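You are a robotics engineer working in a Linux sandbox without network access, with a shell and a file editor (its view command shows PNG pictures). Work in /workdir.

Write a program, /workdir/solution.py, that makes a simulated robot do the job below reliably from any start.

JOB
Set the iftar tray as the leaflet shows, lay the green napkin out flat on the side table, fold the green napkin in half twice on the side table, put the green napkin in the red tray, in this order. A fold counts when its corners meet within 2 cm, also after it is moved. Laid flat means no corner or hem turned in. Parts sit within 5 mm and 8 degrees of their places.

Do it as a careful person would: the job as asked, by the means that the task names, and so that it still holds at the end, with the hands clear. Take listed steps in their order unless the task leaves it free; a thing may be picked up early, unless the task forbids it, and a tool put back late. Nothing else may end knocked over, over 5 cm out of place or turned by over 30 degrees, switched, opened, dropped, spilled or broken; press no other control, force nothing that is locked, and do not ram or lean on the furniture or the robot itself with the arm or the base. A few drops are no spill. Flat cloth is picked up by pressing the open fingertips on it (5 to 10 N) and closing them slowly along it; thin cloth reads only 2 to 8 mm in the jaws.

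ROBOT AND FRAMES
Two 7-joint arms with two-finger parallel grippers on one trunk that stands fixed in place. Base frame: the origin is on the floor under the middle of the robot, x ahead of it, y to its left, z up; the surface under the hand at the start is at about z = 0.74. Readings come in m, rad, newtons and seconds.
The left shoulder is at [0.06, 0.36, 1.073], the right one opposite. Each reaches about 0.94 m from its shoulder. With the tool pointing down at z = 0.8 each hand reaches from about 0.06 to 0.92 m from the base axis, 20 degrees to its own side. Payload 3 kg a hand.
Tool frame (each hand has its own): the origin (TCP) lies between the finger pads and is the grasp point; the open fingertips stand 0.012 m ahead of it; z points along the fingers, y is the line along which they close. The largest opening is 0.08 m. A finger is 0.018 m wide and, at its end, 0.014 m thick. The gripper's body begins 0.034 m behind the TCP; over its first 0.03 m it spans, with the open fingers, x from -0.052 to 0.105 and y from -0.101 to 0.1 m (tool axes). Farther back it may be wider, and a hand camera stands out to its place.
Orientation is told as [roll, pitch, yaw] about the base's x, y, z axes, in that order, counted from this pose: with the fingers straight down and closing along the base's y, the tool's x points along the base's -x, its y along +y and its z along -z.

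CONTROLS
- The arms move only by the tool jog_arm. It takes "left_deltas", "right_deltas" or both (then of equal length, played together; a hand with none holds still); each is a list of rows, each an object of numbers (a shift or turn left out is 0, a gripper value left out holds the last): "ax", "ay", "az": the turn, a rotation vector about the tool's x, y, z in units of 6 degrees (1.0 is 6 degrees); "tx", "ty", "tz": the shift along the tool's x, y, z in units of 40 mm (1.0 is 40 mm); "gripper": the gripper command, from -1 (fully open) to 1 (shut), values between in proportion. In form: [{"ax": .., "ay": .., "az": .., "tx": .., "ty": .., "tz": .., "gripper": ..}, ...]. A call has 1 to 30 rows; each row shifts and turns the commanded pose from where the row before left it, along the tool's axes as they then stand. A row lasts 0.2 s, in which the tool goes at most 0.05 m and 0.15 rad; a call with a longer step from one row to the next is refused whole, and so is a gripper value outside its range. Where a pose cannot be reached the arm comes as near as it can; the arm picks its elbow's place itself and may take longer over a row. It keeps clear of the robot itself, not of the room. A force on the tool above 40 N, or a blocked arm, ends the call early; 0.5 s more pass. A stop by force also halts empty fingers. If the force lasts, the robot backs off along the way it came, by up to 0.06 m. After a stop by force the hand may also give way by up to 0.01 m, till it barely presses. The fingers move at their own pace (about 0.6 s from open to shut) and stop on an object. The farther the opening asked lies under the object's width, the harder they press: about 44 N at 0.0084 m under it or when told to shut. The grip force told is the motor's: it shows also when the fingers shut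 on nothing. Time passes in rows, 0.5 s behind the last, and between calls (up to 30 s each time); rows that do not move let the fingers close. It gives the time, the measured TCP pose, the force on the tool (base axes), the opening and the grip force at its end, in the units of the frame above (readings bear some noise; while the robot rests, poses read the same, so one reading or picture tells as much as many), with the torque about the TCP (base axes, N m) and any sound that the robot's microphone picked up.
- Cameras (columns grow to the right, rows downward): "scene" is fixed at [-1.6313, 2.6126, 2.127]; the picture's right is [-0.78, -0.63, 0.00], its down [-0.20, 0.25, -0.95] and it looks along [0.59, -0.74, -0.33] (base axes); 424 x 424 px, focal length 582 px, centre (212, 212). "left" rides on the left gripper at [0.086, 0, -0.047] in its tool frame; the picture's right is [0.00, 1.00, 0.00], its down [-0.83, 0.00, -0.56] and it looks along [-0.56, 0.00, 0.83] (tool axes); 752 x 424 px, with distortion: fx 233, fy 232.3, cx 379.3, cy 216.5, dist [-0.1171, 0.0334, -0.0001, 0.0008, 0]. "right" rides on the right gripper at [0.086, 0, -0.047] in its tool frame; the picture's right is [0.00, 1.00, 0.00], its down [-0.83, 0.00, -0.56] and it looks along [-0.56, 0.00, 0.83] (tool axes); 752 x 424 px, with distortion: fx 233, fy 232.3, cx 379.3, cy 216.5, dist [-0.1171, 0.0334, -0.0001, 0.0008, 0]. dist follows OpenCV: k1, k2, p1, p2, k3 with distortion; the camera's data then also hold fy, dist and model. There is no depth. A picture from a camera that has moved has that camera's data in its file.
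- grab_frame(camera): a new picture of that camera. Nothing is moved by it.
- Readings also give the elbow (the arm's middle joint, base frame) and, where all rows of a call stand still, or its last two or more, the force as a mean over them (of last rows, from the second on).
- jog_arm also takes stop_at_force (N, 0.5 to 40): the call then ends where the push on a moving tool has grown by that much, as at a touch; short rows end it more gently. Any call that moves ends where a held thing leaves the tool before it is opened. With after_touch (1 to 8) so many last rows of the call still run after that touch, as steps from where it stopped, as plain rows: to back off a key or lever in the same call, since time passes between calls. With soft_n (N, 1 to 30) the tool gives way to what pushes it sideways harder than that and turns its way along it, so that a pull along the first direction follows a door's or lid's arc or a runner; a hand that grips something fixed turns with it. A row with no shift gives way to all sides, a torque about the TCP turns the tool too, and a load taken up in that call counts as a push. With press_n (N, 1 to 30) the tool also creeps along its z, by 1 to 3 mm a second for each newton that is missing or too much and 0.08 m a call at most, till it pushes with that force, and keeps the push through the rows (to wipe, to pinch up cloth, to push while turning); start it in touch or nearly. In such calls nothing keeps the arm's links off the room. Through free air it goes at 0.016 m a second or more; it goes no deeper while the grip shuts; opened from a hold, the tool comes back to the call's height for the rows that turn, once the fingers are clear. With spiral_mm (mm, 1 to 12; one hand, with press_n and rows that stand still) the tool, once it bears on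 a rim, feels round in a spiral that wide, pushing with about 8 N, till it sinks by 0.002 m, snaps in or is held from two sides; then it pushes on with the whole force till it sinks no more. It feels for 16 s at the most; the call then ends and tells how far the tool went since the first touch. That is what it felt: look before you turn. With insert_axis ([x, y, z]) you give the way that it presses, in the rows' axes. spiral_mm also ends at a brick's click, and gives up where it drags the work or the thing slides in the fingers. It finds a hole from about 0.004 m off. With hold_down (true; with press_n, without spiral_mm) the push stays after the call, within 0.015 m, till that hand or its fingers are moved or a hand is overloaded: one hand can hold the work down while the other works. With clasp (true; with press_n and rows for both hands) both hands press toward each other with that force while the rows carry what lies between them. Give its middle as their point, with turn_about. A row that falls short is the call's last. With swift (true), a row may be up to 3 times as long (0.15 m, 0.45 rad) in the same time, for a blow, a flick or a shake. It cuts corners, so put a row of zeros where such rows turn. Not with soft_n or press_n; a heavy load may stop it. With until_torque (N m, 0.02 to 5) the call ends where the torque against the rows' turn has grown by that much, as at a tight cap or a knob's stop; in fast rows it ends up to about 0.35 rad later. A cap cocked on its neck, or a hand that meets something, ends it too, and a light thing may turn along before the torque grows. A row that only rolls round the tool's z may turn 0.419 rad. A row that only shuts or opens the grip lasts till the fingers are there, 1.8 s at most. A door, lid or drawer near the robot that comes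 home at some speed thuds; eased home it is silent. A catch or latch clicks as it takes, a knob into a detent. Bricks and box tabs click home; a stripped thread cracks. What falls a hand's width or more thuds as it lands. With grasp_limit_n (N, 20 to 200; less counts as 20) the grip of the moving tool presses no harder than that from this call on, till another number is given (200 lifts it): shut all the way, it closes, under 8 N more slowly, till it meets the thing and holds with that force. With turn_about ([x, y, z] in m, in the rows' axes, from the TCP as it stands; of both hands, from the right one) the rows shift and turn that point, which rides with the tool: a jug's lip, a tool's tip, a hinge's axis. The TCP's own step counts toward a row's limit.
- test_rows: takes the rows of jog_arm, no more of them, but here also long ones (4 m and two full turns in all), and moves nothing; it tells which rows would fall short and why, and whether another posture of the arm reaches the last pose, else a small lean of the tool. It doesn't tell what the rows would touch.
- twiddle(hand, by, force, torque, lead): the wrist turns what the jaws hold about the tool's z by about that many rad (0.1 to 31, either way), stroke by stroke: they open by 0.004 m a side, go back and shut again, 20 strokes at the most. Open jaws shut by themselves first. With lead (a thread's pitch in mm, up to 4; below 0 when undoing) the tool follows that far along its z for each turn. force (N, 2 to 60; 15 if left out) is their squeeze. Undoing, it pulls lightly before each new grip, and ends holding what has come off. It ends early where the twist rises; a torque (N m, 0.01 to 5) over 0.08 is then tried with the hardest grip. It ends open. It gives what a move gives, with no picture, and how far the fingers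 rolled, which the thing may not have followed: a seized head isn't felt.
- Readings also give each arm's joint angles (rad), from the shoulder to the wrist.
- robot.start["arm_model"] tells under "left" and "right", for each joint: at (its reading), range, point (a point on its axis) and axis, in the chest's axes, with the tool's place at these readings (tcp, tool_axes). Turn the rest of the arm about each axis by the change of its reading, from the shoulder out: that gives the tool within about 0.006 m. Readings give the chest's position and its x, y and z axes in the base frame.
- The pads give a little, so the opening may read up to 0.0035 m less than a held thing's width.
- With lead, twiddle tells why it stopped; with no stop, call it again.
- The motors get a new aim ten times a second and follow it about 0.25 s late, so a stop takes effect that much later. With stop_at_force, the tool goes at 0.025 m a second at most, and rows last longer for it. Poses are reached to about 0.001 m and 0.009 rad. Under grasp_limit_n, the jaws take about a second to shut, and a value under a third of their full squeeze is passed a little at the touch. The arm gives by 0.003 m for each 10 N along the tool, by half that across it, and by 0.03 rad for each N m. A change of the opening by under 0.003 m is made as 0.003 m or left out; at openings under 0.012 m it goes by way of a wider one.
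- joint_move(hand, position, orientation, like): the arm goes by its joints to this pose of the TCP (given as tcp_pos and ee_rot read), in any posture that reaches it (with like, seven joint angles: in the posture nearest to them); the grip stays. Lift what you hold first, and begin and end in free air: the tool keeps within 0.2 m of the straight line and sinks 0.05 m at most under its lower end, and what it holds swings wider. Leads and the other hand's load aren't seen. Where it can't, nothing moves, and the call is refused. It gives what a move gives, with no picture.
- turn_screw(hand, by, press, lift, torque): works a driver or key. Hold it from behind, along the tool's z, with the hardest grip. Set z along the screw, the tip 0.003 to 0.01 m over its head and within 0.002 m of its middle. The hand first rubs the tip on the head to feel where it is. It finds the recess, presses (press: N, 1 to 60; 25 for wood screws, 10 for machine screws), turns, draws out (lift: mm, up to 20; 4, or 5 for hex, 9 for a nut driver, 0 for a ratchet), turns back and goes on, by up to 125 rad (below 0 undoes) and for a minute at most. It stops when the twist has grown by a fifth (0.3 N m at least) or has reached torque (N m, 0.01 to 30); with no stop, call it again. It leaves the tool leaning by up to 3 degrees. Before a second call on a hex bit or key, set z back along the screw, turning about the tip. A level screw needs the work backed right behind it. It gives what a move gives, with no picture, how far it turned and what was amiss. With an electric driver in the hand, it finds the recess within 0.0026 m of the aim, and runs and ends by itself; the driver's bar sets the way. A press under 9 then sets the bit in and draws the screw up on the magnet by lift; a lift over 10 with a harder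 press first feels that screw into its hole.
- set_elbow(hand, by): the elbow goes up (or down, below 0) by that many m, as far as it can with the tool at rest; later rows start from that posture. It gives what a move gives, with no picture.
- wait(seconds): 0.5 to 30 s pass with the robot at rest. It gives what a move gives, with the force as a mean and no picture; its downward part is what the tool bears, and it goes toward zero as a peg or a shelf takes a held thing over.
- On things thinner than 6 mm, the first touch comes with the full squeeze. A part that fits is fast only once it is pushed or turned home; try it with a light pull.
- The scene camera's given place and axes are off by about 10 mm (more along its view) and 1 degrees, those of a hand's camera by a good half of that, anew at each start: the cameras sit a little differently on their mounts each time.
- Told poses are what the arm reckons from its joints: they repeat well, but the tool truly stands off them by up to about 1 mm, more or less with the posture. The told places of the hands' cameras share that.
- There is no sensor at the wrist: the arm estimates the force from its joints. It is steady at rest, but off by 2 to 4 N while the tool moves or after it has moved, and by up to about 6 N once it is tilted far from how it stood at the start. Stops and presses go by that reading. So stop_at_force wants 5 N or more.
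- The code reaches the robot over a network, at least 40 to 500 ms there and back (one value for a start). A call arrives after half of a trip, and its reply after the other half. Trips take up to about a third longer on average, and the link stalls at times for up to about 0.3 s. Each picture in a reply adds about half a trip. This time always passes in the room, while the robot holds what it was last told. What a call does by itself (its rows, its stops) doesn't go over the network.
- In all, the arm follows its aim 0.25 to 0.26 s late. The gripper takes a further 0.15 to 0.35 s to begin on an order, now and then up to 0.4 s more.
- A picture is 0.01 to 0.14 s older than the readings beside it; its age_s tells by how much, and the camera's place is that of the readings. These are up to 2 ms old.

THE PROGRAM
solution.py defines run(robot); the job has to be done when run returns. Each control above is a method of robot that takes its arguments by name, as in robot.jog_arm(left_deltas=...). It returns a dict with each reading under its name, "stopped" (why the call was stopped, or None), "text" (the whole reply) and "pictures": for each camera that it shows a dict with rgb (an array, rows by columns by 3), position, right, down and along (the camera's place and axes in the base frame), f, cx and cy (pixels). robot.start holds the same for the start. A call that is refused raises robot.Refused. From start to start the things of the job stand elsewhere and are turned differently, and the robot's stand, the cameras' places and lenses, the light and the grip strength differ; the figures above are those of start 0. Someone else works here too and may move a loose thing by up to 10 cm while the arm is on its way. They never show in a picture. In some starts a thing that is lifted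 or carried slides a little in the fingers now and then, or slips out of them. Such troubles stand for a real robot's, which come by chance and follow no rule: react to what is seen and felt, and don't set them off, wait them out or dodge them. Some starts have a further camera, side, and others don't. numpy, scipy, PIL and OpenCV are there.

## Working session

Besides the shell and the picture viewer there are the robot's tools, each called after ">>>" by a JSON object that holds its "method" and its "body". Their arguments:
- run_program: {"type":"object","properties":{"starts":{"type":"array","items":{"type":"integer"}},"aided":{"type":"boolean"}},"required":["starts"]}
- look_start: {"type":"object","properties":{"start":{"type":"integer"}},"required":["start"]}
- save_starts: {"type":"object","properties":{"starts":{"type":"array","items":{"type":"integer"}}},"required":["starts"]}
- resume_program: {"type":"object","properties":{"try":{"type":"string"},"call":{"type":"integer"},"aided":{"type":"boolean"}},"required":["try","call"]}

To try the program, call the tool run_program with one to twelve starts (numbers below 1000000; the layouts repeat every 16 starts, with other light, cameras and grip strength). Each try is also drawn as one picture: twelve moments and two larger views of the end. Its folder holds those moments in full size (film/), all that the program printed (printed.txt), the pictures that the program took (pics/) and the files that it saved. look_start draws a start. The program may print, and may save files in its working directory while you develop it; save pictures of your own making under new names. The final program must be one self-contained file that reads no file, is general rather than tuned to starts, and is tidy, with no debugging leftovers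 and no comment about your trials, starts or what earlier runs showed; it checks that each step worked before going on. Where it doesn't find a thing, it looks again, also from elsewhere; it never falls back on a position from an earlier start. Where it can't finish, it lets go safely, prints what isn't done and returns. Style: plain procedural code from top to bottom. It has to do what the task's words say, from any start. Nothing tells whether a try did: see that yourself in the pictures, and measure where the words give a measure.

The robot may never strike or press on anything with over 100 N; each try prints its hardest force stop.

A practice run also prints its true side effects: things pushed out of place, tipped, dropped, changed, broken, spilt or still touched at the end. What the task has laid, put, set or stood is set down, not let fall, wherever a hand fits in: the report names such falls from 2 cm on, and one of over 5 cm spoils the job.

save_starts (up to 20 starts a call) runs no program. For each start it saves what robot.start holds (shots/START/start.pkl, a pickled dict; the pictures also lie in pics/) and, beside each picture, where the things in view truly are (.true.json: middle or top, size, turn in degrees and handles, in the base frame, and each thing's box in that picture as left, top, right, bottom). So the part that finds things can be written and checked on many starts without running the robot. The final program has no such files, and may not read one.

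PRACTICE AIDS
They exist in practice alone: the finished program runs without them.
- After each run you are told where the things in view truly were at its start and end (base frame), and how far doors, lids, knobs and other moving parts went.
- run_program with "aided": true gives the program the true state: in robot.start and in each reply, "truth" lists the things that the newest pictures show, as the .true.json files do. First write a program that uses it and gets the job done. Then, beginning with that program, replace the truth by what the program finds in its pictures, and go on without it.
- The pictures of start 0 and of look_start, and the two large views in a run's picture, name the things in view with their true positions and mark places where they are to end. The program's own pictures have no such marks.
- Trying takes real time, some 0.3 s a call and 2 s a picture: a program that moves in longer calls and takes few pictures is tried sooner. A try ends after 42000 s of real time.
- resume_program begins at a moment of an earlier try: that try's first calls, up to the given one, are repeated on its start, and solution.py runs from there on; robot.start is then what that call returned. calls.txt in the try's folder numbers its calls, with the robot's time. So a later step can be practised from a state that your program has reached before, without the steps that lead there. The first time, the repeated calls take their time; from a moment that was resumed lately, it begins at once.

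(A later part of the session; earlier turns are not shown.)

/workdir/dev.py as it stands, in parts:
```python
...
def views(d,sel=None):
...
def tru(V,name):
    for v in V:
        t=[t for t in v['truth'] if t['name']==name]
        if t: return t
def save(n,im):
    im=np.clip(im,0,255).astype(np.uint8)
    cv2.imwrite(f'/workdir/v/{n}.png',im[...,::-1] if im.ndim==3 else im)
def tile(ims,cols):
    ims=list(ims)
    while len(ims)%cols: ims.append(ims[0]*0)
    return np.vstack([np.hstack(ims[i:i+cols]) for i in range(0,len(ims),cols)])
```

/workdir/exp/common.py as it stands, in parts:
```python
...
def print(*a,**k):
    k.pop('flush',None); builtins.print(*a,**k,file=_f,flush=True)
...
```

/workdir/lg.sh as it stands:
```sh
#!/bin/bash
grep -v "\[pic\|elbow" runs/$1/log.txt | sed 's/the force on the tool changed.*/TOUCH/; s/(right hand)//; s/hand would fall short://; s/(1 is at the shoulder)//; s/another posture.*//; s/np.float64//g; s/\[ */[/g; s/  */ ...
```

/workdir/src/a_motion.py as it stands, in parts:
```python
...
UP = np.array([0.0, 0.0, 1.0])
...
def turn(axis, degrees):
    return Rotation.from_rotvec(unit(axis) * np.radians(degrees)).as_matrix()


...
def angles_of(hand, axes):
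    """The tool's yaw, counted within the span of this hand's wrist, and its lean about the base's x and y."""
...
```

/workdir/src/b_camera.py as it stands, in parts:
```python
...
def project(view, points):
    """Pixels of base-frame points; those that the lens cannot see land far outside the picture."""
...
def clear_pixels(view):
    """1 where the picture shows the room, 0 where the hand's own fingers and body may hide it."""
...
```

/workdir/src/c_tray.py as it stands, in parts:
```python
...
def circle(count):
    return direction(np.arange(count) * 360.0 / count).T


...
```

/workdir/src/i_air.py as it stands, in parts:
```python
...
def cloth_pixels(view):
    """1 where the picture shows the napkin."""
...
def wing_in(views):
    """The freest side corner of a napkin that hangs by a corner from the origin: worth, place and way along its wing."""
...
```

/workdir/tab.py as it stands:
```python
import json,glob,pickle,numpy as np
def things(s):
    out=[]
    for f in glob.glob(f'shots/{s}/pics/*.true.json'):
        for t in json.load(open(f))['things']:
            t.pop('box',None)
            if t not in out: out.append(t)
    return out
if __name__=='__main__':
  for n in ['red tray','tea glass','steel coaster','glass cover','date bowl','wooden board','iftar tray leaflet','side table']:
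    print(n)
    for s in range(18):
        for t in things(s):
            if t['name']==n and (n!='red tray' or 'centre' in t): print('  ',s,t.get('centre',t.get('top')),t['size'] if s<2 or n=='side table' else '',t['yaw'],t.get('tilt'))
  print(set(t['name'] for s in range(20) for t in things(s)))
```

```bash
cd /workdir && cat src/c_tray.py src/e_parts.py; cat fake.py | head -60
```

```text
# ---------------------------------------------------------------- the tray and its two rings

TRAY_Z = 0.744
RING_RADIUS = 0.0338
# Places on the tray as the leaflet shows it from above: x to the right, y toward the rings.
BOWL_RING = np.array([-0.046, 0.097])
GLASS_RING = np.array([0.052, 0.097])
FREE_END = np.array([0.0, -0.055])
TRAY_HALF = np.array([0.11, 0.16])


def is_red(rgb):
    r, g, b = np.moveaxis(rgb.astype(np.float32), -1, 0)
    return (r > 1.22 * g + 4) & (g - b < 0.36 * (r - g) + 0.12 * g)


def yellowness(view):
    if "yellowness" not in view:
        rgb = view["rgb"].astype(np.float32)
        view["yellowness"] = rgb[..., 1] - rgb[..., 2]
    return view["yellowness"]


def circle(count):
    return direction(np.arange(count) * 360.0 / count).T


def ring_kernel(radius, width, cell):
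    """Answers to a thin bright circle, and not to the edge of a disc."""
    reach = int((radius + 4 * width) / cell)
    off = (np.hypot(*np.mgrid[-reach:reach + 1, -reach:reach + 1]) * cell - radius) / width
    kernel = (1 - off ** 2) * np.exp(-off ** 2 / 2)
    return ((kernel - kernel.mean()) / np.abs(kernel).sum()).astype(np.float32)


def peaks(score, count, spacing):
    """The cells of the highest local maxima, best first."""
    cells = np.argwhere((score == ndimage.maximum_filter(score, spacing)) & (score > 0))
    return [tuple(c) for c in cells[np.argsort(-score[tuple(cells.T)])[:count]]]


def ring_pixels(view, centre, reach=0.007):
    """Pixels on the middle line of the printed ring near centre."""
    radii = RING_RADIUS + np.arange(-reach - 0.003, reach + 0.00301, 0.00025)
    spokes = circle(72)
    pixels = project(view, raised(centre + spokes[:, None] * radii[None, :, None], TRAY_Z))
    ridge = -ndimage.gaussian_filter1d(sample(yellowness(view), pixels), 5, axis=1, order=2, mode="nearest") * 25
    top = ridge[:, 12:-12].argmax(1) + 12
    rows = np.arange(len(spokes))
    colours = sample(view["rgb"], pixels).astype(np.float32)
    good = is_red(colours[:, :6].mean(1)) & is_red(colours[:, -6:].mean(1)) & sample(clear_pixels(view), pixels).all(1)
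    good &= ridge[rows, top] > max(3.0, 0.4 * np.percentile(ridge[rows, top], 75))
    return pixels[rows, top][good]


def fit_circle(points, start, radius):
    return least_squares(lambda c: np.linalg.norm(points - c, axis=1) - radius, start, loss="soft_l1", f_scale=0.001).x


def rings_in(view):
    """Centres of the printed rings that the view shows, and the red cells around them."""
    middle = camera_pose(view)[0][:2]
    grid = plan_grid(middle - 0.55, middle + 0.55, 0.002)
    rgb, valid = plan_of(view, grid, TRAY_Z)
    red = is_red(cv2.blur(rgb, (3, 3))) & valid
    score = cv2.filter2D((rgb[..., 1] - rgb[..., 2]) * valid, -1, ring_kernel(RING_RADIUS, 0.003, 0.002))
    score *= cv2.blur(red.astype(np.float32), (17, 17)) > 0.6
    rings = []
    for cell in peaks(score, 4, 25):
        pixels = ring_pixels(view, grid[cell])
        if len(pixels) >= 36:
            rings.append(fit_circle(on_plane(view, pixels, TRAY_Z), grid[cell], RING_RADIUS))
    return rings, grid[red]


def placed(frame, points):
    """Base xy of points given in a frame (x, y, heading of its first axis)."""
    return frame[:2] + np.asarray(points) @ np.array([direction(frame[2]), direction(frame[2] + 90)])


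def within(frame, points):
    return (np.asarray(points) - frame[:2]) @ np.array([direction(frame[2]), direction(frame[2] + 90)]).T


def tray_from_rings(view):
    """The frame of the empty tray, or None if the view does not show both rings."""
    rings, red = rings_in(view)
    best, most = None, 3000
    for bowl in rings:
        for glass in rings:
            if abs(np.linalg.norm(glass - bowl) - (GLASS_RING - BOWL_RING)[0]) < 0.012:
                frame = np.array([0.0, 0.0, heading(glass - bowl)])
                frame[:2] = (bowl + glass) / 2 - placed(frame, (BOWL_RING + GLASS_RING) / 2)
                inside = (np.abs(within(frame, red)) < TRAY_HALF).all(1).sum()
                if inside > most:
                    best, most = frame, inside
    return best


def fit_mounts(views, tray):
    """Fit the cameras' mounts and the tray's frame to the rings in the views. Gives the frame, or None if they do not fit."""
    seen = []
    for view in views:
        for centre in rings_in(view)[0]:
            ring = min((BOWL_RING, GLASS_RING), key=lambda r: np.linalg.norm(placed(tray, r) - centre))
            seen.append((view, ring, ring_pixels(view, centre)))
    hands = sorted({view["hand"] for view in views})
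    if min((sum(view["hand"] == hand for view, _, _ in seen) for hand in hands), default=0) < 5:
        return None

    def misfit(x):
        S["mount"].update(zip(hands, x[3:].reshape(-1, 6).copy()))
        radii = [np.linalg.norm(on_plane(view, pixels, TRAY_Z) - placed(x[:3], ring), axis=1) for view, ring, pixels in seen]
        return np.concatenate([np.concatenate(radii) - RING_RADIUS, np.repeat(0.01 * x[3:], 25)])

    before = dict(S["mount"])
    start = np.concatenate([tray] + [before[hand] for hand in hands])
    fit = least_squares(misfit, start, loss="soft_l1", f_scale=0.0005, x_scale=[0.01, 0.01, 1] + [0.01] * 6 * len(hands))
    if np.sqrt(np.mean(misfit(fit.x) ** 2)) < 0.0007:
        return fit.x[:3]
    S["mount"] = before
    return None


# ---------------------------------------------------------------- finding the parts

# A part is known by a point on its axis and that axis: the middle of the rim for the coaster, the bowl
# and the glass, the middle of the disc for the cover, the middle for a date.
RADIUS = {"coaster": 0.0297, "bowl": 0.0417, "glass": 0.029, "cover": 0.031, "date": 0.009}
HEIGHT = {"coaster": 0.016, "bowl": 0.025, "glass": 0.088, "cover": 0.009, "date": 0.0087}    # of that point
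SEAT_Z = {"coaster": 0.76, "glass": 0.836, "cover": 0.8385, "bowl": 0.769, "date": 0.757}    # of that point, once set
GLASS_FOOT_RADIUS = 0.024
GLASS_SLOPE = np.arctan2(RADIUS["glass"] - GLASS_FOOT_RADIUS, HEIGHT["glass"])
GLASS_LYING = 0.0265   # the height of its middle when it lies on its side
LYING = (0.004, 0.004, 0), (0.06, 0.06, 0)    # how far a fit may shift and lean it then
WALL = 0.003
KNOB_RADIUS = 0.005
KNOB_TOP = 0.024       # above the cover's disc
DATE_LENGTH = 0.036
DATE_FACET = 44.0      # degrees from one side that it rests on to the next
BOARD_Z = 0.75
BOARD_HALF = np.array([0.15, 0.085])


def line_maps(view):
    """For eight directions, how clearly an edge or a thin line runs that way through each pixel."""
    if "lines" not in view:
        rgb = view["rgb"].astype(np.float32)
        rows, columns = np.mgrid[-7:8, -7:8]
        energy = []
        for angle in np.arange(8) * np.pi / 8:
            along = columns * np.cos(angle) + rows * np.sin(angle)
            across = rows * np.cos(angle) - columns * np.sin(angle)
            bell = np.exp(-along ** 2 / 14 - across ** 2 / 2.2)
            kernels = [shape * bell - bell * (shape * bell).sum() / bell.sum() for shape in (across, across ** 2)]
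            energy.append(np.sqrt(sum(cv2.filter2D(channel, -1, kernel / np.linalg.norm(kernel)) ** 2 for kernel in kernels
                                      for channel in (rgb.mean(2), 0.4 * (rgb[..., 0] - rgb[..., 2])))))
        energy = np.array(energy)
        usual = energy.mean(0)
        scale = 1.5 * np.median(usual) + 0.7 * cv2.GaussianBlur(usual, (0, 0), 5) + 0.7 * energy.max(0) + 1.0
        view["lines"] = ((energy - usual) / scale * clear_pixels(view)).astype(np.float16)
    return view["lines"]


def crosswise(axis, hint):
    """Two unit vectors across each axis, the first also across hint."""
    first = np.cross(axis, hint)
    first /= np.linalg.norm(first, axis=-1, keepdims=True) + 1e-12
    return first, np.cross(axis, first)


def loop(centre, first, second, count):
    spokes = circle(count)[np.r_[:count, 0]]
    return centre[:, None] + spokes[:, :1] * first[:, None] + spokes[:, 1:] * second[:, None]


def outlines(kind, centre, axis, eye):
    """The curves by which a part shows from eye, for a stack of its possible poses."""
    if kind == "date":
        def stretch(v, factor):
            return v + axis * (v * axis).sum(1, keepdims=True) * (factor - 1)
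        factor = DATE_LENGTH / 2 / RADIUS[kind]
        sight = stretch(eye - centre, 1 / factor)
        first, second = crosswise(sight / np.linalg.norm(sight, axis=1, keepdims=True), axis)
        return [loop(centre, stretch(first, factor) * RADIUS[kind], stretch(second, factor) * RADIUS[kind], 24)]
    first, second = crosswise(axis, eye - centre)
    radius = RADIUS[kind] - (0.0012 if kind == "glass" else 0.0)
    curves = [loop(centre, first * radius, second * radius, 20 if kind == "glass" else 36)]
    if kind == "coaster":
        curves.append(loop(centre, first * (radius - WALL), second * (radius - WALL), 36))
    if kind == "cover":
        curves.append(loop(centre + KNOB_TOP * axis, first * KNOB_RADIUS, second * KNOB_RADIUS, 12))
    if kind == "glass":
        foot = centre - HEIGHT[kind] * axis
        curves.append(loop(foot, first * GLASS_FOOT_RADIUS, second * GLASS_FOOT_RADIUS, 14))
        curves += [np.linspace(foot + side * first * GLASS_FOOT_RADIUS, centre + side * first * radius, 11, axis=1) for side in (-1, 1)]
    return curves


def outline_match(views, kind, centre, axis):
    """How well each pose's outlines lie on lines in the views, from about 0 to 1."""
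    total, seen = np.zeros(len(centre)), np.zeros(len(centre))
    for view in views:
        curves = [project(view, curve) for curve in outlines(kind, centre, axis, camera_pose(view)[0])]
        middle = np.concatenate([(c[:, 1:] + c[:, :-1]) / 2 for c in curves], 1)
        way = np.concatenate([c[:, 1:] - c[:, :-1] for c in curves], 1)
        layer = np.round(np.arctan2(way[..., 1], way[..., 0]) * 8 / np.pi).astype(int) % 8
        maps = line_maps(view)
        middle = np.clip(middle, 0, np.array(maps.shape[:0:-1]) - 1.001)
        (column, row), (u, v) = np.moveaxis(middle.astype(int), -1, 0), np.moveaxis(middle % 1, -1, 0)
        total += ((maps[layer, row, column] * (1 - u) + maps[layer, row, column + 1] * u) * (1 - v)
                  + (maps[layer, row + 1, column] * (1 - u) + maps[layer, row + 1, column + 1] * u) * v).mean(1)
        seen += clear_pixels(view)[row, column].mean(1)
    return total / np.maximum(seen, max(0.8, 0.6 * len(views)))


def refine(views, part, shift=0.003, lean=0.1, axes=np.eye(3)):
    """The pose near the part's that matches the views best. How far it may shift and lean can be given along each of the axes."""
    chance = np.random.default_rng(0)
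    mean = np.r_[part["centre"], part["axis"]]
    scatter = np.kron(np.eye(2), axes) * np.r_[np.ones(3) * shift, np.ones(3) * lean]
    spread = scatter @ scatter.T
    for _ in range(9):
        tries = chance.multivariate_normal(mean, spread, 240)
        tries[:, 3:] /= np.linalg.norm(tries[:, 3:], axis=1, keepdims=True)
        match = outline_match(views, part["kind"], tries[:, :3], tries[:, 3:])
        best = tries[np.argsort(-match)[:20]]
        mean, spread = best.mean(0), 0.8 * np.cov(best.T) + 0.2 * spread
    return dict(part, centre=mean[:3], axis=unit(mean[3:]), match=float(match.max()), views=views)


def best_of(views, kind, centre, axis):
    axis = np.broadcast_to(axis, centre.shape)
    match = np.concatenate([outline_match(views, kind, centre[i:i + 2000], axis[i:i + 2000]) for i in range(0, len(centre), 2000)])
    return {"kind": kind, "centre": centre[match.argmax()], "axis": axis[match.argmax()], "match": float(match.max())}


def colour_of(part):
    """The median colour of the part's middle in its views."""
    points = part["centre"] + raised(np.multiply.outer((0.2, 0.42, 0.65), circle(12)) * RADIUS[part["kind"]], 0)
    colours = np.vstack([sample(view["rgb"], project(view, points))[sample(clear_pixels(view), project(view, points)) > 0]
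                         for view in part["views"]])
    return np.median(colours, 0) + 1.0 if len(colours) else np.ones(3)


def is_yellow(rgb):
    r, g, b = np.moveaxis(rgb.astype(np.float32), -1, 0)
    return (g - b > 0.4 * r) & (r > g) & (r > 50)


def is_there(part):
    """Whether the part's views show its outlines and its colour."""
    kind, colour = part["kind"], colour_of(part)
    if kind == "glass":
        return part["match"] > (0.15 if on_its_side(part) else 0.22)
    if kind == "date":
        return part["match"] > 0.22 and colour[0] > 1.3 * colour[1] and not is_yellow(colour)
    if kind == "cover":
        return part["match"] > 0.22 and bool(is_yellow(colour))
    printed_ring = surface_z(part["centre"]) == TRAY_Z and colour[0] > 1.16 * colour[1]
    return part["match"] > 0.26 and np.ptp(colour) < 0.33 * colour.max() and not printed_ring


def over_views(views, grid, z, measure):
    """The mean over the views of a measure of their plans at height z, leaving out the one that gives most."""
    layers = []
    for view in views:
        rgb, valid = plan_of(view, grid, z)
        layers.append(np.where(valid, measure(rgb, cv2.erode(valid.astype(np.float32), np.ones((5, 5)))), np.nan))
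    count = np.isfinite(layers).sum(0)
    layers = np.nan_to_num(layers)
    return np.where(count > 1, (layers.sum(0) - 0.8 * layers.max(0)) / (count - 0.8), layers.sum(0) * (1 if len(views) == 1 else 0.3))


def roundness(rgb, valid, radius, cell):
    """For each cell of a plan, how much of a circle round it is an edge."""
    grey = cv2.GaussianBlur(np.log(rgb + 25), (0, 0), 0.7)
    slope = np.gradient(grey, axis=0) + 1j * np.gradient(grey, axis=1)
    doubled = (slope ** 2).sum(2)
    doubled *= valid / (np.abs(doubled) + 0.002)
    reach = int(radius / cell) + 4
    offset = np.add.outer(np.arange(-reach, reach + 1), 1j * np.arange(-reach, reach + 1))
    kernel = np.exp(-((np.abs(offset) * cell - radius) / 0.003) ** 2 + 2j * np.angle(offset))
    kernel /= np.abs(kernel).sum()
    return cv2.filter2D(doubled.real.copy(), -1, kernel.real.copy()) + cv2.filter2D(doubled.imag.copy(), -1, kernel.imag.copy())


def likely_spots(views, kind, grid, free, count):
    """Free cells where a level part of this kind may be."""
    def measure(rgb, valid):
        if kind == "cover":
            return cv2.GaussianBlur(is_yellow(rgb) * valid, (0, 0), 8)
        if kind == "date":
            light = cv2.GaussianBlur(np.log(rgb[..., 0] + rgb[..., 2] + 10), (0, 0), 1)
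            dark = cv2.morphologyEx(light, cv2.MORPH_BLACKHAT, cv2.getStructuringElement(cv2.MORPH_ELLIPSE, (21, 21)))
            dark *= rgb[..., 0] > 1.3 * rgb[..., 1]
            return cv2.GaussianBlur(cv2.erode(dark, np.ones((4, 4))), (0, 0), 3)
        return roundness(rgb, valid, RADIUS[kind] - 0.001, 0.002)

    score = np.max([over_views(views, grid, z + HEIGHT[kind], measure) for z in (TABLE_Z + 0.001, BOARD_Z)], 0)
    return [grid[spot] for spot in peaks(score * free, count, 9)]


def off_leaflet(xy):
    across, back = np.moveaxis(within(S["leaflet"], xy), -1, 0)
    return (np.abs(across) > 0.21) | (back < 0)


def poses_round(spot, reach, height, axes):
    centres = raised(plan_grid(spot - reach, spot + reach + 0.001, 0.003).reshape(-1, 2), surface_z(spot) + height)
    return np.repeat(centres, len(axes), 0), np.tile(axes, (len(centres), 1))


def resting_poses(kind, spot):
    """Centres and axes of a part near spot that rests level, or leans on the board's edge."""
    if kind == "date":
        return poses_round(spot, 0.006, HEIGHT[kind], raised(circle(24)[:12], 0))
    level = poses_round(spot, 0.006, HEIGHT[kind], UP[None])
    leaning = poses_round(spot, 0.006, BOARD_Z - 0.003 - surface_z(spot) + HEIGHT[kind], raised(0.3 * circle(8), 0.954))
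    return level if kind == "glass" else map(np.vstack, zip(level, leaning))


def lying_glass_poses(spot):
    """Rim centres and axes of a glass that lies on its side with its middle near spot."""
    middles, axes = poses_round(spot, 0.036, GLASS_LYING, raised(circle(24) * np.cos(GLASS_SLOPE), np.sin(GLASS_SLOPE)))
    return middles + axes * HEIGHT["glass"] / 2, axes


def faint_lines(view):
    """How clearly a line without a change of colour runs through each pixel, as along the outline of a glass."""
    rgb = cv2.GaussianBlur(view["rgb"].astype(np.float32), (0, 0), 1.2)
    tint = 150 * (rgb[..., :2] - rgb[..., 1:]) / (cv2.GaussianBlur(rgb.max(2), (0, 0), 6)[..., None] + 10)
    plain = cv2.erode(clear_pixels(view), np.ones((7, 7))) * (cv2.morphologyEx(tint, cv2.MORPH_GRADIENT, np.ones((11, 11))).max(2) < 20)
    sheet = project(view, S["obstacles"]["leaflet"])
    cv2.fillConvexPoly(plain, cv2.convexHull(np.clip(sheet, -30, np.array(plain.shape[::-1]) + 30).astype(np.int32)), 0)
    return np.maximum(line_maps(view).max(0).astype(np.float32) - 0.25, 0) * plain


def lying_glass_spots(views, grid, free):
    """Free cells round which the views show faint lines, each with a weight of at most 1."""
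    z = TABLE_Z + GLASS_LYING
    total, seen = 0.0, 0.5
    for view in views:
        pixels = project(view, raised(grid, z))
        total = total + cv2.GaussianBlur(sample(faint_lines(view), pixels) * free, (0, 0), 10)
        seen = seen + cv2.GaussianBlur(sample(clear_pixels(view), pixels).astype(np.float32), (0, 0), 10)
    score = total / seen * free
    return [(grid[spot], score[spot] / score.max()) for spot in peaks(score, 4, 25)]


def surface_z(xy):
    for name, half, z in (("board", BOARD_HALF, BOARD_Z), ("tray", TRAY_HALF, TRAY_Z)):
        if name in S and (np.abs(within(S[name], xy[:2])) < half).all():
            return z
    return TABLE_Z


def find_parts(views, kind, others, count):
    """Up to count parts of a kind on the table, best match first, none of them in the place of others."""
    grid = plan_grid([S["table"][0] - 0.04, max(S["wall"], S["tray"][1] - 0.62)], [0.92, S["tray"][1] + 0.24], 0.002)
    free = off_leaflet(grid) & (grid[..., 0] > S["table"][0] + 0.005) & (grid[..., 1] > grid[0, 0, 1] + 0.04)
    free &= np.abs((np.abs(within(S["tray"], grid)) - TRAY_HALF).max(2) + 0.003) > 0.01
    for other_part in others:
        free &= np.linalg.norm(grid - middle_of(other_part)[:2], axis=2) > RADIUS[other_part["kind"]] + 0.6 * RADIUS[kind]
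    found = []
    for spot in likely_spots(views, kind, grid, free, 3 + 4 * count):
        found.append((refine(views, best_of(views, kind, *resting_poses(kind, spot)), 0.003, 0.03 if kind == "glass" else 0.1), 1.0))
    if kind == "glass" and all(part["match"] < 0.32 for part, _ in found):
        for spot, weight in lying_glass_spots(views, grid, free & (grid[..., 0] > S["table"][0] + 0.04)):
            found.append((refine(views, best_of(views, kind, *lying_glass_poses(spot)), *LYING), weight ** 0.5))
    kept = []
    for part, _ in sorted(found, key=lambda pair: -pair[0]["match"] * pair[1]):
        if is_there(part) and all(np.linalg.norm(part["centre"] - earlier["centre"]) > 0.015 for earlier in kept):
            kept.append(part)
    return kept[:count]


def find_board(views):
    """The frame of the wooden board, or None."""
    grid = plan_grid([S["table"][0], S["tray"][1] - 0.6], [0.9, S["tray"][1]], 0.002)

    def wooden(rgb, valid):
        r, g, b = np.moveaxis(cv2.blur(rgb, (3, 3)), -1, 0)
        return (r > 1.1 * g) & (g - b > 0.13 * r) & ~is_yellow(rgb)

    wood = cv2.morphologyEx((over_views(views, grid, BOARD_Z, wooden) > 0.3).astype(np.uint8), cv2.MORPH_OPEN, np.ones((5, 5)))
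    contour = max(cv2.findContours(wood, cv2.RETR_EXTERNAL, cv2.CHAIN_APPROX_NONE)[0], key=cv2.contourArea, default=None)
    if contour is None or cv2.contourArea(contour) < 5000:
        return None
    return rectangle_of({"outline": grid[contour[:, 0, 1], contour[:, 0, 0]]})[0]


def middle_of(part):
    return part["centre"] - part["axis"] * (HEIGHT["glass"] / 2 if part["kind"] == "glass" else 0.0)


def tilt_of(part):
    """Degrees by which the part leans from the way it is to sit."""
    slope = np.degrees(np.arcsin(np.clip(part["axis"][2], -1, 1)))
    return abs(slope) if part["kind"] == "date" else 90 - slope


def on_its_side(part):
    return part["kind"] == "glass" and tilt_of(part) > 45


def measured(views, part, earlier=()):
    """The part's pose in close views. One that rests level is fitted at the height of what it rests on."""
    kind, middle = part["kind"], middle_of(part)
    floors = [TRAY_Z, SEAT_Z[kind] - HEIGHT[kind]] if surface_z(middle) == TRAY_Z else [TABLE_Z, BOARD_Z]
    if on_its_side(part):
        axes = [at(way * unit(part["axis"][:2]) * np.cos(GLASS_SLOPE), np.sin(GLASS_SLOPE)) for way in (1, -1)]
        ends = [dict(part, centre=at(middle, surface_z(middle) + GLASS_LYING) + axis * HEIGHT[kind] / 2, axis=axis) for axis in axes]
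        return max((refine([*earlier, *views], end, *LYING) for end in ends), key=lambda end: end["match"])
    part = refine([*earlier, *views], part, 0.004, 0.03 if kind == "glass" else 0.12)
    z = min(np.add(floors, HEIGHT[kind]), key=lambda height: abs(height - part["centre"][2]))
    if tilt_of(part) > (12 if kind == "date" else 7) or abs(z - part["centre"][2]) > (0.009 if kind == "date" else 0.005):
        return part
    level = dict(part, centre=at(part["centre"], z), axis=unit(at(part["axis"], 0)) if kind == "date" else UP)
    return refine(views, level, (0.002, 0.002, 0), (0.05, 0.05, 0) if kind == "date" else 0)
# dry run of the tray steps with a kinematic stand-in for the robot and true part poses
import sys,os,types; os.makedirs('/tmp/999_start0',exist_ok=True); sys.path.insert(0,'/workdir')
from tab import things
T={s:things(s) for s in range(16)}
for s,c,y in((3,[.265,-.238,.749],-84),(3,[.272,-.334,.749],-85),(14,[.283,-.368,.759],-149),(15,[.296,-.325,.759],-41)): T[s].append(dict(name='date',centre=c,yaw=y,tilt=0))
os.chdir('/tmp/999_start0'); exec(open('/workdir/solution.py').read()); print=builtins.print
class R:
    Refused=KeyError; n=0
    def __init__(s): s.r={'time':0,'stopped':None}; [s.r.update({h+'_tcp_pos':[.45,y,1.05],h+'_ee_rot':[0,0,0],h+'_finger_gap':.08,h+'_joint angles':[0]*7}) for h,y in(('left',.6),('right',-.3))]
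    def test_rows(s,right_deltas):
        p,A=pose('right')
        for r in right_deltas:
            p=p+A@[r.get(x,0)*.04 for x in('tx','ty','tz')]; A=A@Rotation.from_rotvec([r.get(x,0)*6 for x in('ax','ay','az')],degrees=True).as_matrix()
            w,t,b=wrist_of('right',p,A)
            if not .21<np.linalg.norm(w)<.72 or abs(t)>163: print('X',round(np.linalg.norm(w),3),end=' '); return {'text':''}
        return {'text':'every row is in reach'}
    def jog_arm(s,right_deltas,**k):
        p,A=pose('right'); s.n+=1
        for r in right_deltas:
            p=p+A@[r.get(x,0)*.04 for x in('tx','ty','tz')]; A=A@Rotation.from_rotvec([r.get(x,0)*6 for x in('ax','ay','az')],degrees=True).as_matrix(); s.r['time']+=.2
            if S['held']: s.top=max(s.top,p[2])
            if 'gripper' in r: s.r['right_finger_gap']=(1-r['gripper'])*.04 or s.w
        s.r['right_tcp_pos']=p; s.r['right_ee_rot']=Rotation.from_matrix(A@TOOL_DOWN).as_euler('xyz'); return s.r
look=lambda h:{'x':1}; refine=lambda v,p,*a:dict(p,match=.5,views=[]); measured=lambda v,p,*a:refine(v,p); look_closer=lambda p,*a:refine(0,p); is_there=lambda p:True; ring_pixels=lambda *a:[0]*50
elbow_keeps_off_wall=lambda r:True; straighten=lambda h:0
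_take=take
def take(p,how,*a):
    S['robot'].w={'date':.0323,'bowl':.004}.get(how,np.mean(JAWS[how][1:])); S['robot'].top=0; r=_take(p,how,*a); r and print(how[:4]+how[-1],angles_of('right',pose('right')[1]).round().astype(int),end='>'); return r
wrapf('set_down',lambda r,g,*a:print(angles_of('right',g[1]).round().astype(int),round(g[0][2],3),round(S['robot'].top,2),end=' | '))
for s in map(int,sys.argv[1:]):
    r=R(); S.clear(); S.update(robot=r,reading=r.r,truth=T[s],obstacles={},held=None,loose=[],set=[]); true_room(); t=time.time()
    b=tr('wooden board')[0]; B=S['board']=np.r_[b['centre'][:2],b['yaw']+90]; S["obstacles"]["board"] = raised(placed(B, plan_grid(-BOARD_HALF, BOARD_HALF + 0.001, 0.005).reshape(-1, 2)), BOARD_Z - 0.003)
    for k in NAME:
        for x in tr(NAME[k]):
            ax=unit(at(direction(x['yaw']),.55*(20<x['tilt']<40))) if k=='date' else unit(at(direction(x['yaw']+90),.057)) if x['tilt']>80 else UP
            S['loose'].append(dict(kind=k,centre=x['centre']-ax*MID[k],axis=ax,match=.5,views=[]))
    print('\n',s,end=' ')
    while S['loose'] and attempt(set_next_part): pass
    print(r.n,round(r.r['time']),round(time.time()-t))
```

```bash
cd /workdir && for s in 0 1 2 3 4 6 7 8 9 10 11 14; do echo "== $s"; ./lg.sh 037_start$s | grep -E "wing_in|rel |With the|broke|lay_flat|shut_on|area|EXC|RELEASE|release" | cut -c1-170 | head -26; done | head -260
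```

```text
== 0
cal 34 spot [0.5675 0.138 ] release 10
 area 0.316 True [0.626 -0.013 -47.49 ] [204. 195.] [34. 24. 31. 69.]
shut_on_cloth call 68 t 98.6: left -> True
wing_in call 111 t 149.4: [..] -> (0, array([-0.0594, -0.048 , -0.2399]), array([0.9037, 0.0616, -0.4237]))
 rel [[-1, 39, -279], [0, 0, 16], [9, -33, -264], [16, 14, -413]]
wing_in call 148 t 189.4: [..] -> (0, array([0.0521, -0.032 , -0.275 ]), array([-0.9762, -0.1857, 0.1118]))
 rel [[5, 38, -279], [0, 0, 16], [13, -33, -266], [16, 7, -413]]
With the napkin: no side corner of the napkin could be taken.
 area 0.377 True [0.592 0.139 0. ] [323. 153.] [32. 65. 22. 79.]
shut_on_cloth call 196 t 276.8: left -> True
wing_in call 239 t 327.1: [..] -> ((2.091400905570176), array([-0.0089, -0.0732, -0.2811]), array([0.4564, 0.8178, -0.3506]))
 rel [[3, 1, 14], [-14, -74, -275], [7, -13, -418], [35, 44, -267]]
shut_on_cloth call 246 t 338.9: right -> True
lay_flat call 253 t 356.4: [0.5675 0.138 ] -> None
 area 0.982 True [0.582 0.134 87.65 ] [307. 301.] [3. 11. 4. 15.]
 area 0.489 True [0.566 0.138 45.294] [305. 149.] [5. 5. 6. 12.]
shut_on_cloth call 293 t 436.2: right -> True
 area 0.285 True [0.598 0.117 0.988] [184. 177.] [34. 29. 4. 41.]
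EXC Enough() [('main', 1431), ('see_to_napkin', 1335), ('spread', 1429)]
== 1
cal 34 spot [0.53 0.14] release -40
 area 0.355 True [0.54 -0.02 61.631] [233. 196.] [39. 44. 57. 44.]
shut_on_cloth call 68 t 93.9: left -> True
wing_in call 110 t 138.8: [..] -> ((1.8562573016486579), array([-0.029 , -0.0471, -0.2912]), array([0.9925, -0.0593, -0.1066]))
 rel [[8, 0, 9], [-54, -7, -285], [-21, 30, -428], [-35, -40, -284]]
wing_in call 147 t 176.3: [..] -> ((1.9804041188136055), array([-0.0313, -0.0455, -0.2885]), array([0.9624, -0.1216, -0.243 ]))
 rel [[8, -1, 10], [-53, -6, -284], [-22, 27, -427], [-34, -43, -283]]
With the napkin: no side corner of the napkin could be taken.
 area 0.4 True [0.574 0.133 21.114] [398. 136.] [24. 36. 63. 55.]
shut_on_cloth call 198 t 260.4: left -> True
wing_in call 241 t 307.1: [..] -> ((1.4640122734958105), array([0.0097, 0.0572, -0.2773]), array([0.824 , -0.5546, -0.1159]))
 rel [[-67, 15, -408], [-31, 56, -263], [15, 0, 19], [10, 51, -282]]
shut_on_cloth call 249 t 325.3: right -> True
lay_flat call 256 t 342.2: [0.53 0.14] -> None
 area 0.974 True [0.556 0.151 -83.339] [306. 300.] [14. 10. 5. 7.]
 area 0.507 True [0.531 0.14 45.343] [308. 154.] [6. 2. 12. 11.]
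With the napkin: a pose is out of reach.
 area 0.46 True [0.523 0.145 46.881] [291. 174.] [22. 22. 25. 25.]
EXC Enough() [('main', 1431), ('see_to_napkin', 1335), ('spread', 1429)]
== 2
cal 34 spot [0.5425 0.0645] release 50
 area 0.288 True [0.583 -0.066 52.619] [203. 189.] [24. 35. 81. 30.]
shut_on_cloth call 68 t 115.3: left -> True
wing_in call 110 t 173.0: [..] -> (0, array([0.0829, 0.0093, -0.2389]), array([-0.3806, -0.8439, -0.3781]))
 rel [[9, 12, -275], [-11, 0, 13], [-9, 45, -271], [-2, -48, -419]]
wing_in call 147 t 220.5: [..] -> (0, array([0.0587, 0.0484, -0.28 ]), array([-0.9978, 0.0665, -0.001 ]))
 rel [[11, 10, -277], [-12, 0, 12], [-8, 46, -271], [-1, -48, -419]]
With the napkin: no side corner of the napkin could be taken.
 area 0.425 True [0.548 0.094 -2.386] [300. 194.] [48. 111. 16. 27.]
EXC Enough() [('main', 1431), ('see_to_napkin', 1335), ('spread', 1429)]
== 3
cal 38 spot [0.505 0.303] release -90
 area 0.26 True [0.479 0.141 70.292] [204. 177.] [36. 41. 83. 15.]
shut_on_cloth call 72 t 95.1: left -> True
wing_in call 114 t 137.4: [..] -> ((1.9246846167609655), array([0.033 , -0.0692, -0.2702]), array([0.5784, 0.7856, -0.2197]))
 rel [[-4, 49, -268], [5, -1, 18], [35, -65, -270], [1, -14, -413]]
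shut_on_cloth call 121 t 149.2: right -> True
lay_flat call 128 t 165.0: [0.505 0.303] -> None
 area 0.976 True [0.528 0.307 1.706] [305. 301.] [14. 4. 10. 4.]
 area 0.478 True [0.505 0.312 46.848] [304. 152.] [13. 3. 9. 17.]
shut_on_cloth call 171 t 245.2: right -> True
 area 0.264 True [0.527 0.256 0. ] [165. 162.] [8. 7. 15. 20.]
EXC Enough() [('main', 1431), ('see_to_napkin', 1335), ('spread', 1429)]
== 4
cal 38 spot [0.5175 0.141 ] release 10
 area 0.296 True [0.406 0.03 57.771] [193. 190.] [33. 32. 51. 31.]
shut_on_cloth call 75 t 115.8: left -> True
wing_in call 117 t 168.4: [..] -> (0, array([0.0287, -0.0511, -0.2583]), array([-0.9649, 0.0364, -0.2601]))
 rel [[14, 6, -264], [11, 0, 14], [-8, 50, -278], [-28, -45, -415]]
wing_in call 154 t 213.2: [..] -> (0, array([0.0614, 0.0479, -0.2886]), array([-0.9663, 0.2553, -0.0331]))
 rel [[17, 6, -264], [11, 0, 13], [-7, 52, -279], [-27, -46, -415]]
With the napkin: no side corner of the napkin could be taken.
 area 0.398 True [0.541 0.128 47.955] [293. 206.] [22. 12. 111. 84.]
EXC Enough() [('main', 1431), ('see_to_napkin', 1335), ('spread', 1429)]
== 6
cal 38 spot [0.5425 0.2465] release 50
 area 0.285 True [0.407 0.141 11.634] [210. 187.] [52. 72. 3. 38.]
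shut_on_cloth call 71 t 105.6: left -> True
wing_in call 114 t 159.4: [..] -> ((2.084831832167194), array([-0.0391, -0.0206, -0.296 ]), array([0.8917, -0.4471, -0.071 ]))
 rel [[2, 0, 1], [-44, -20, -291], [-11, 34, -435], [-31, 63, -295]]
wing_in call 151 t 200.2: [..] -> ((2.175282913302848), array([-0.0409, -0.0204, -0.2966]), array([0.9097, -0.4051, -0.0908]))
 rel [[2, 0, 1], [-44, -17, -292], [-12, 35, -435], [-27, 64, -295]]
With the napkin: no side corner of the napkin could be taken.
 area 0.373 True [0.59 0.256 31.43 ] [376. 148.] [38. 35. 72. 60.]
EXC Enough() [('main', 1431), ('see_to_napkin', 1335), ('spread', 1429)]
== 7
cal 34 spot [0.5425 0.2295] release -90
 area 0.348 True [0.452 0.123 57.319] [252. 183.] [56. 34. 46. 38.]
shut_on_cloth call 71 t 101.5: left -> True
wing_in call 112 t 143.3: [..] -> ((1.6998295552904625), array([-0.0206, -0.0621, -0.2763]), array([0.839 , 0.5151, -0.1752]))
 rel [[-6, -1, 14], [4, 64, -280], [2, 19, -420], [-18, -67, -269]]
shut_on_cloth call 119 t 153.3: right -> True
lay_flat call 126 t 169.8: [0.5425 0.2295] -> None
 area 0.972 True [0.566 0.227 -1.432] [305. 302.] [10. 13. 11. 2.]
With the napkin: a pose is out of reach.
 area 0.835 True [0.564 0.226 87.994] [307. 258.] [12. 11. 2. 13.]
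shut_on_cloth call 195 t 269.4: left -> True
wing_in call 236 t 311.1: [..] -> ((2.6577517709400054), array([-0.0457, 0.0629, -0.2876]), array([0.3231, -0.9357, -0.1417]))
 rel [[-11, 0, 14], [-18, -55, -267], [44, 12, -416], [-47, 66, -282]]
wing_in call 273 t 348.1: [..] -> ((2.1889286242662798), array([-0.0437, 0.061 , -0.2871]), array([0.2639, -0.9406, -0.2135]))
 rel [[-9, 0, 15], [-19, -57, -266], [40, 13, -416], [-47, 64, -282]]
With the napkin: no side corner of the napkin could be taken.
 area 0.382 True [0.566 0.235 0. ] [344. 166.] [64. 95. 20. 23.]
EXC Enough() [('main', 1431), ('see_to_napkin', 1335), ('spread', 1429)]
== 8
cal 34 spot [0.5675 0.1445] release 10
 area 0.292 True [0.533 -0.006 -2.603] [202. 175.] [23. 46. 25. 39.]
shut_on_cloth call 71 t 111.8: left -> False
With the napkin: the left hand missed the corner.
 area 0.308 True [0.555 0.139 43.958] [282. 150.] [29. 28. 71. 56.]
shut_on_cloth call 121 t 199.1: left -> False
With the napkin: the left hand missed the corner.
 area 0.305 True [0.543 0.136 29.539] [297. 146.] [34. 19. 54. 80.]
shut_on_cloth call 169 t 287.1: left -> True
wing_in call 212 t 340.9: [..] -> (0, array([0.0339, -0.0867, -0.2603]), array([-0.7084, 0.6331, -0.312 ]))
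 rel [[-24, 12, -413], [6, -46, -275], [3, 0, 21], [13, -88, -258]]
wing_in call 249 t 385.2: [..] -> (0, array([0.0304, -0.0882, -0.2603]), array([-0.6467, 0.6904, -0.3244]))
 rel [[-24, 10, -413], [7, -46, -275], [3, 0, 21], [12, -87, -258]]
With the napkin: no side corner of the napkin could be taken.
 area 0.494 True [0.597 0.151 36.594] [361. 164.] [34. 13. 80. 46.]
EXC Enough() [('main', 1431), ('see_to_napkin', 1335), ('spread', 1429)]
== 9
cal 38 spot [0.43 0.357] release -40
 area 0.291 True [0.434 0.274 -2.01 ] [190. 189.] [27. 32. 26. 48.]
shut_on_cloth call 71 t 93.8: left -> True
wing_in call 113 t 136.6: [..] -> ((1.7370323846977231), array([0.023 , -0.062 , -0.2733]), array([0.6104, 0.7769, -0.1541]))
 rel [[-8, 36, -270], [6, -1, 18], [21, -59, -272], [0, 2, -414]]
shut_on_cloth call 120 t 148.6: right -> True
lay_flat call 127 t 163.9: [0.43 0.357] -> None
With the napkin: a move was stopped (stopped in row 10 : the arm was blocked (forearm on something outside); the commanded pose is now the measured one).
EXC RuntimeError('a move was stopped (stopped in row 2 : the arm was blocked (forearm on something outside); the commanded pose is now the measured one)') [('main', 1431)
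== 10
cal 38 spot [0.4925 0.3115] release 50
 area 0.299 True [0.509 0.237 51.633] [193. 191.] [25. 36. 41. 36.]
shut_on_cloth call 72 t 96.1: left -> True
wing_in call 115 t 147.3: [..] -> (0, array([-0.0583, 0.0458, -0.2798]), array([0.8564, 0.3782, -0.3514]))
 rel [[-59, -40, -267], [0, -1, 26], [1, 50, -258], [3, -46, -399]]
wing_in call 152 t 187.5: [..] -> (0, array([0.0683, 0.0345, -0.2677]), array([-0.9577, 0.278 , -0.0748]))
 rel [[-58, -36, -268], [0, -1, 26], [4, 52, -259], [0, -43, -400]]
With the napkin: no side corner of the napkin could be taken.
 area 0.373 True [0.489 0.337 1.067] [303. 179.] [47. 106. 12. 45.]
shut_on_cloth call 200 t 271.7: left -> True
wing_in call 243 t 325.1: [..] -> (0, array([-0.051 , -0.0459, -0.2421]), array([0.8901, -0.3669, -0.2702]))
 rel [[51, -61, -256], [20, 19, -410], [-28, 61, -280], [-8, 2, 16]]
wing_in call 280 t 365.9: [..] -> (0, array([-0.0508, -0.0504, -0.243 ]), array([0.9373, -0.2468, -0.2462]))
 rel [[46, -62, -257], [21, 20, -410], [-27, 61, -279], [-9, 2, 16]]
With the napkin: no side corner of the napkin could be taken.
 area 0.377 True [0.529 0.307 21.073] [349. 171.] [26. 55. 78. 88.]
EXC Enough() [('main', 1431), ('see_to_napkin', 1335), ('spread', 1429)]
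== 11
cal 38 spot [0.555 0.1975] release -90
 area 0.329 True [0.517 0.015 -16.699] [208. 188.] [33. 39. 29. 33.]
shut_on_cloth call 74 t 96.2: left -> True
wing_in call 115 t 135.9: [..] -> (0, array([-0.0589, -0.0184, -0.2467]), array([0.6201, -0.7572, -0.2051]))
 rel [[19, 45, -277], [-4, 0, 16], [-30, 30, -260], [37, -38, -412]]
wing_in call 152 t 171.4: [..] -> (0, array([-0.0524, -0.0454, -0.2561]), array([0.9001, -0.1958, -0.3893]))
 rel [[28, 42, -275], [-4, 0, 16], [-25, 34, -262], [35, -42, -412]]
With the napkin: no side corner of the napkin could be taken.
 area 0.371 True [0.577 0.205 -4.982] [313. 171.] [56. 97. 5. 15.]
shut_on_cloth call 203 t 248.0: left -> True
wing_in call 244 t 287.6: [..] -> ((1.9641153626499264), array([0.0089, -0.0717, -0.2732]), array([0.718 , 0.6683, -0.1945]))
 rel [[20, -34, -253], [-24, 32, -414], [6, -66, -272], [10, 5, 16]]
shut_on_cloth call 251 t 298.5: right -> True
lay_flat call 258 t 314.6: [0.555 0.1975] -> None
 area 0.97 True [0.575 0.201 1.975] [304. 303.] [17. 5. 9. 3.]
EXC Enough() [('main', 1431), ('see_to_napkin', 1335), ('spread', 1429)]
== 14
cal 34 spot [0.555 0.2025] release 50
 area 0.359 True [0.493 0.083 67.38 ] [258. 180.] [27. 29. 62. 51.]
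shut_on_cloth call 68 t 100.5: left -> True
wing_in call 111 t 154.4: [..] -> ((1.9943557998269108), array([-0.0084, -0.0733, -0.2748]), array([0.7362, 0.6493, -0.1907]))
 rel [[-5, 0, 13], [-19, 67, -281], [0, 20, -420], [-13, -73, -268]]
shut_on_cloth call 118 t 166.6: right -> True
lay_flat call 125 t 184.1: [0.555 0.2025] -> None
 area 0.421 True [0.476 0.153 -67.166] [396. 159.] [44. 13. 116. 65.]
shut_on_cloth call 164 t 247.4: left -> True
wing_in call 207 t 300.3: [..] -> ((2.2384188959447355), array([-0.0301, -0.0621, -0.2786]), array([0.8607, 0.4498, -0.2383]))
 rel [[0, 0, 15], [20, 51, -277], [6, 10, -422], [-31, -63, -274]]
shut_on_cloth call 214 t 310.9: right -> True
lay_flat call 221 t 327.9: [0.555 0.2025] -> None
 area 0.971 True [0.569 0.195 87.693] [308. 302.] [12. 13. 3. 13.]
With the napkin: a pose is out of reach.
 area 0.84 True [0.567 0.192 87.684] [312. 259.] [12. 16. 5. 12.]
EXC Enough() [('main', 1431), ('see_to_napkin', 1335), ('spread', 1429)]
```

```bash
cd /workdir && cat exp/e13.py; cat t8.py; cat dev.py; cat sheet.py
```

```text
class Enough(Exception): pass
def main(robot):
    global RELEASE,spread,wing_in
    RELEASE=[10,-40,50,-90][START%4]
    true_room(); park('left'); calibrate('right'); park('right'); calibrate('left'); keep('cal'); print('cal',robot.n,'spot',choose_spot(),'release',RELEASE)
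    w0=wing_in
    def wing_in(V):
        worth,c,w=w0(V)
        C=(np.array(tr('green napkin')[0]['own_corners'])-pose('left')[0])@turn(UP,angles_of('left',pose('left')[1])[0])
        if c is not None and np.linalg.norm(C-c,axis=1).min()>0.018: print('   WRONG',worth,c,w); worth=0
        return worth,c,w
    spy_cloth(); s0=spread
    def spread(n,k):
        if S['reading']['time']>230: raise Enough
        s0(n,k)
    done=set(); see_to_napkin(done); print('DONE',done)
from dev import *
ims=[]
for s in (0,1,6,10):
    V=views(f'025_start{s}',lambda v:v['tag']=='' and v['hand']=='right')
    P=np.array([0.5,0.18,1.36]); cs=[]
    for v,a in zip(V,range(-190,1,38)):
        R=turn(UP,-a); clear_pixels(v); v['tool']=(R@(v['tool'][0]-P),R@v['tool'][1])
        cs.append((np.array(tru([v],'green napkin')[0]['own_corners'])-P)@R.T)
    C=np.mean(cs[1:],0)[[0,2]]; print(s,'true',C,np.linalg.norm(C,axis=1)); t=time.time()
    W=[wing_in(V)]; print(time.time()-t)
    for m,c,w in W: print('  ',round(m,2),c,round(heading(w)),'err',(np.linalg.norm(C-c,axis=1)*1000).round())
    for v,c in zip(V,cs):
        m=cv2.convertScaleAbs(v['rgb'],alpha=1.4); m=cv2.resize(m,None,fx=2,fy=2)
        for p in project(v,c[[0,2]]): cv2.circle(m,(p*2+.5).astype(int).tolist(),3,(255,255,0),-1)
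        for _,b,w in W[:1]: cv2.polylines(m,[(project(v,[b-unit(b)*.06,b,b+.05*w])*2+.5).astype(np.int32)],False,(255,0,0),1)
        ims.append(m[::-1,::-1][320:560,630:870])
save('a',tile(ims[12:],6))
import sys,pickle,glob,time
for f in sorted(glob.glob('/workdir/src/*.py')): exec(compile(open(f).read(),f,'exec'))
np.set_printoptions(precision=4,suppress=True,linewidth=200)
PIX=0.0
def views(d,sel=None):
    if not d.startswith(('runs','/')): d='/workdir/runs/'+d
    f=open(f'{d}/log.pkl','rb'); V=[]
    while True:
        try: v=pickle.load(f)
        except Exception: break
        S['mount']=v['mount']
        if sel is None or (sel(v) if callable(sel) else v['n'] in sel):
            v['rgb']=cv2.imdecode(v['rgb'],1); V.append(v); S.update(v['state'])
    S.setdefault('obstacles',{}); S.setdefault('wall',-1.0); S.setdefault('held',None)
    return V
def tru(V,name):
    for v in V:
        t=[t for t in v['truth'] if t['name']==name]
        if t: return t
def save(n,im):
    im=np.clip(im,0,255).astype(np.uint8)
    cv2.imwrite(f'/workdir/v/{n}.png',im[...,::-1] if im.ndim==3 else im)
def tile(ims,cols):
    ims=list(ims)
    while len(ims)%cols: ims.append(ims[0]*0)
    return np.vstack([np.hstack(ims[i:i+cols]) for i in range(0,len(ims),cols)])
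from dev import *
# sheet.py run cols scale [n n n | a-b]  -> v/a.png
d,cols,sc=sys.argv[1],int(sys.argv[2]),float(sys.argv[3])
sel=[]
for a in sys.argv[4:]: sel+=list(range(int(a.split('-')[0]),int(a.split('-')[-1])+1))
ims=[]
for v in views(d,sel or None):
    im=cv2.resize(v['rgb'][::-1,::-1],None,fx=sc,fy=sc,interpolation=cv2.INTER_AREA)
    cv2.putText(im,f"{v['n']} {v['hand'][0]}",(5,18),0,0.6,(255,255,0),2); ims.append(im)
save('a',tile(ims,cols))
```

```bash
cd /workdir && cat > t20.py <<'EOF'
from dev import *
def scans(run):
    V=views(run,lambda v:'turn_and_watch' in v['tag']); out=[]
    for i in range(0,len(V)-11,12):
        W=[];cs=[]
        for v in V[i:i+12]:
            P,A=v['poses']['left']; R=turn(UP,-angles_of('left',A)[0]); clear_pixels(v)
            W.append(dict(v,tool=(R@(v['tool'][0]-P),R@v['tool'][1])))
            cs.append((np.array(tru([v],'green napkin')[0]['own_corners'])-P)@R.T if tru([v],'green napkin') else cs[-1])
        out.append((W,cs))
    return out
def sheet(W,cs,sc=1.5):
    ims=[]
    for v,c in zip(W,cs):
        m=cv2.convertScaleAbs(v['rgb'],alpha=1.3); m=cv2.resize(m,None,fx=sc,fy=sc)
        for p in project(v,c): cv2.circle(m,(p*sc+.5).astype(int).tolist(),3,(255,0,0),-1)
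        cv2.drawContours(m,cv2.findContours(cv2.resize(cloth_pixels(v),None,fx=sc,fy=sc),0,1)[0],-1,(255,255,0),1)
        ims.append(m[::-1,::-1][int(60*sc):int(390*sc),int(295*sc):int(455*sc)])
    return ims
if __name__=='__main__':
    sc=scans(sys.argv[1]); W,cs=sc[int(sys.argv[2])]; print(len(sc),wing_in(W),cs[-1]); save('a',tile(sheet(W,cs),6))
EOF
python3 t20.py 037_start10 2
```

```text
4 (np.float64(1.6431644935010137), array([-0.051 , -0.0459, -0.2421]), array([ 0.8901, -0.3669, -0.2702])) [[ 0.0511 -0.061  -0.2558]
 [ 0.0195  0.019  -0.4098]
 [-0.028   0.0612 -0.2798]
 [-0.0084  0.0023  0.0162]]
```

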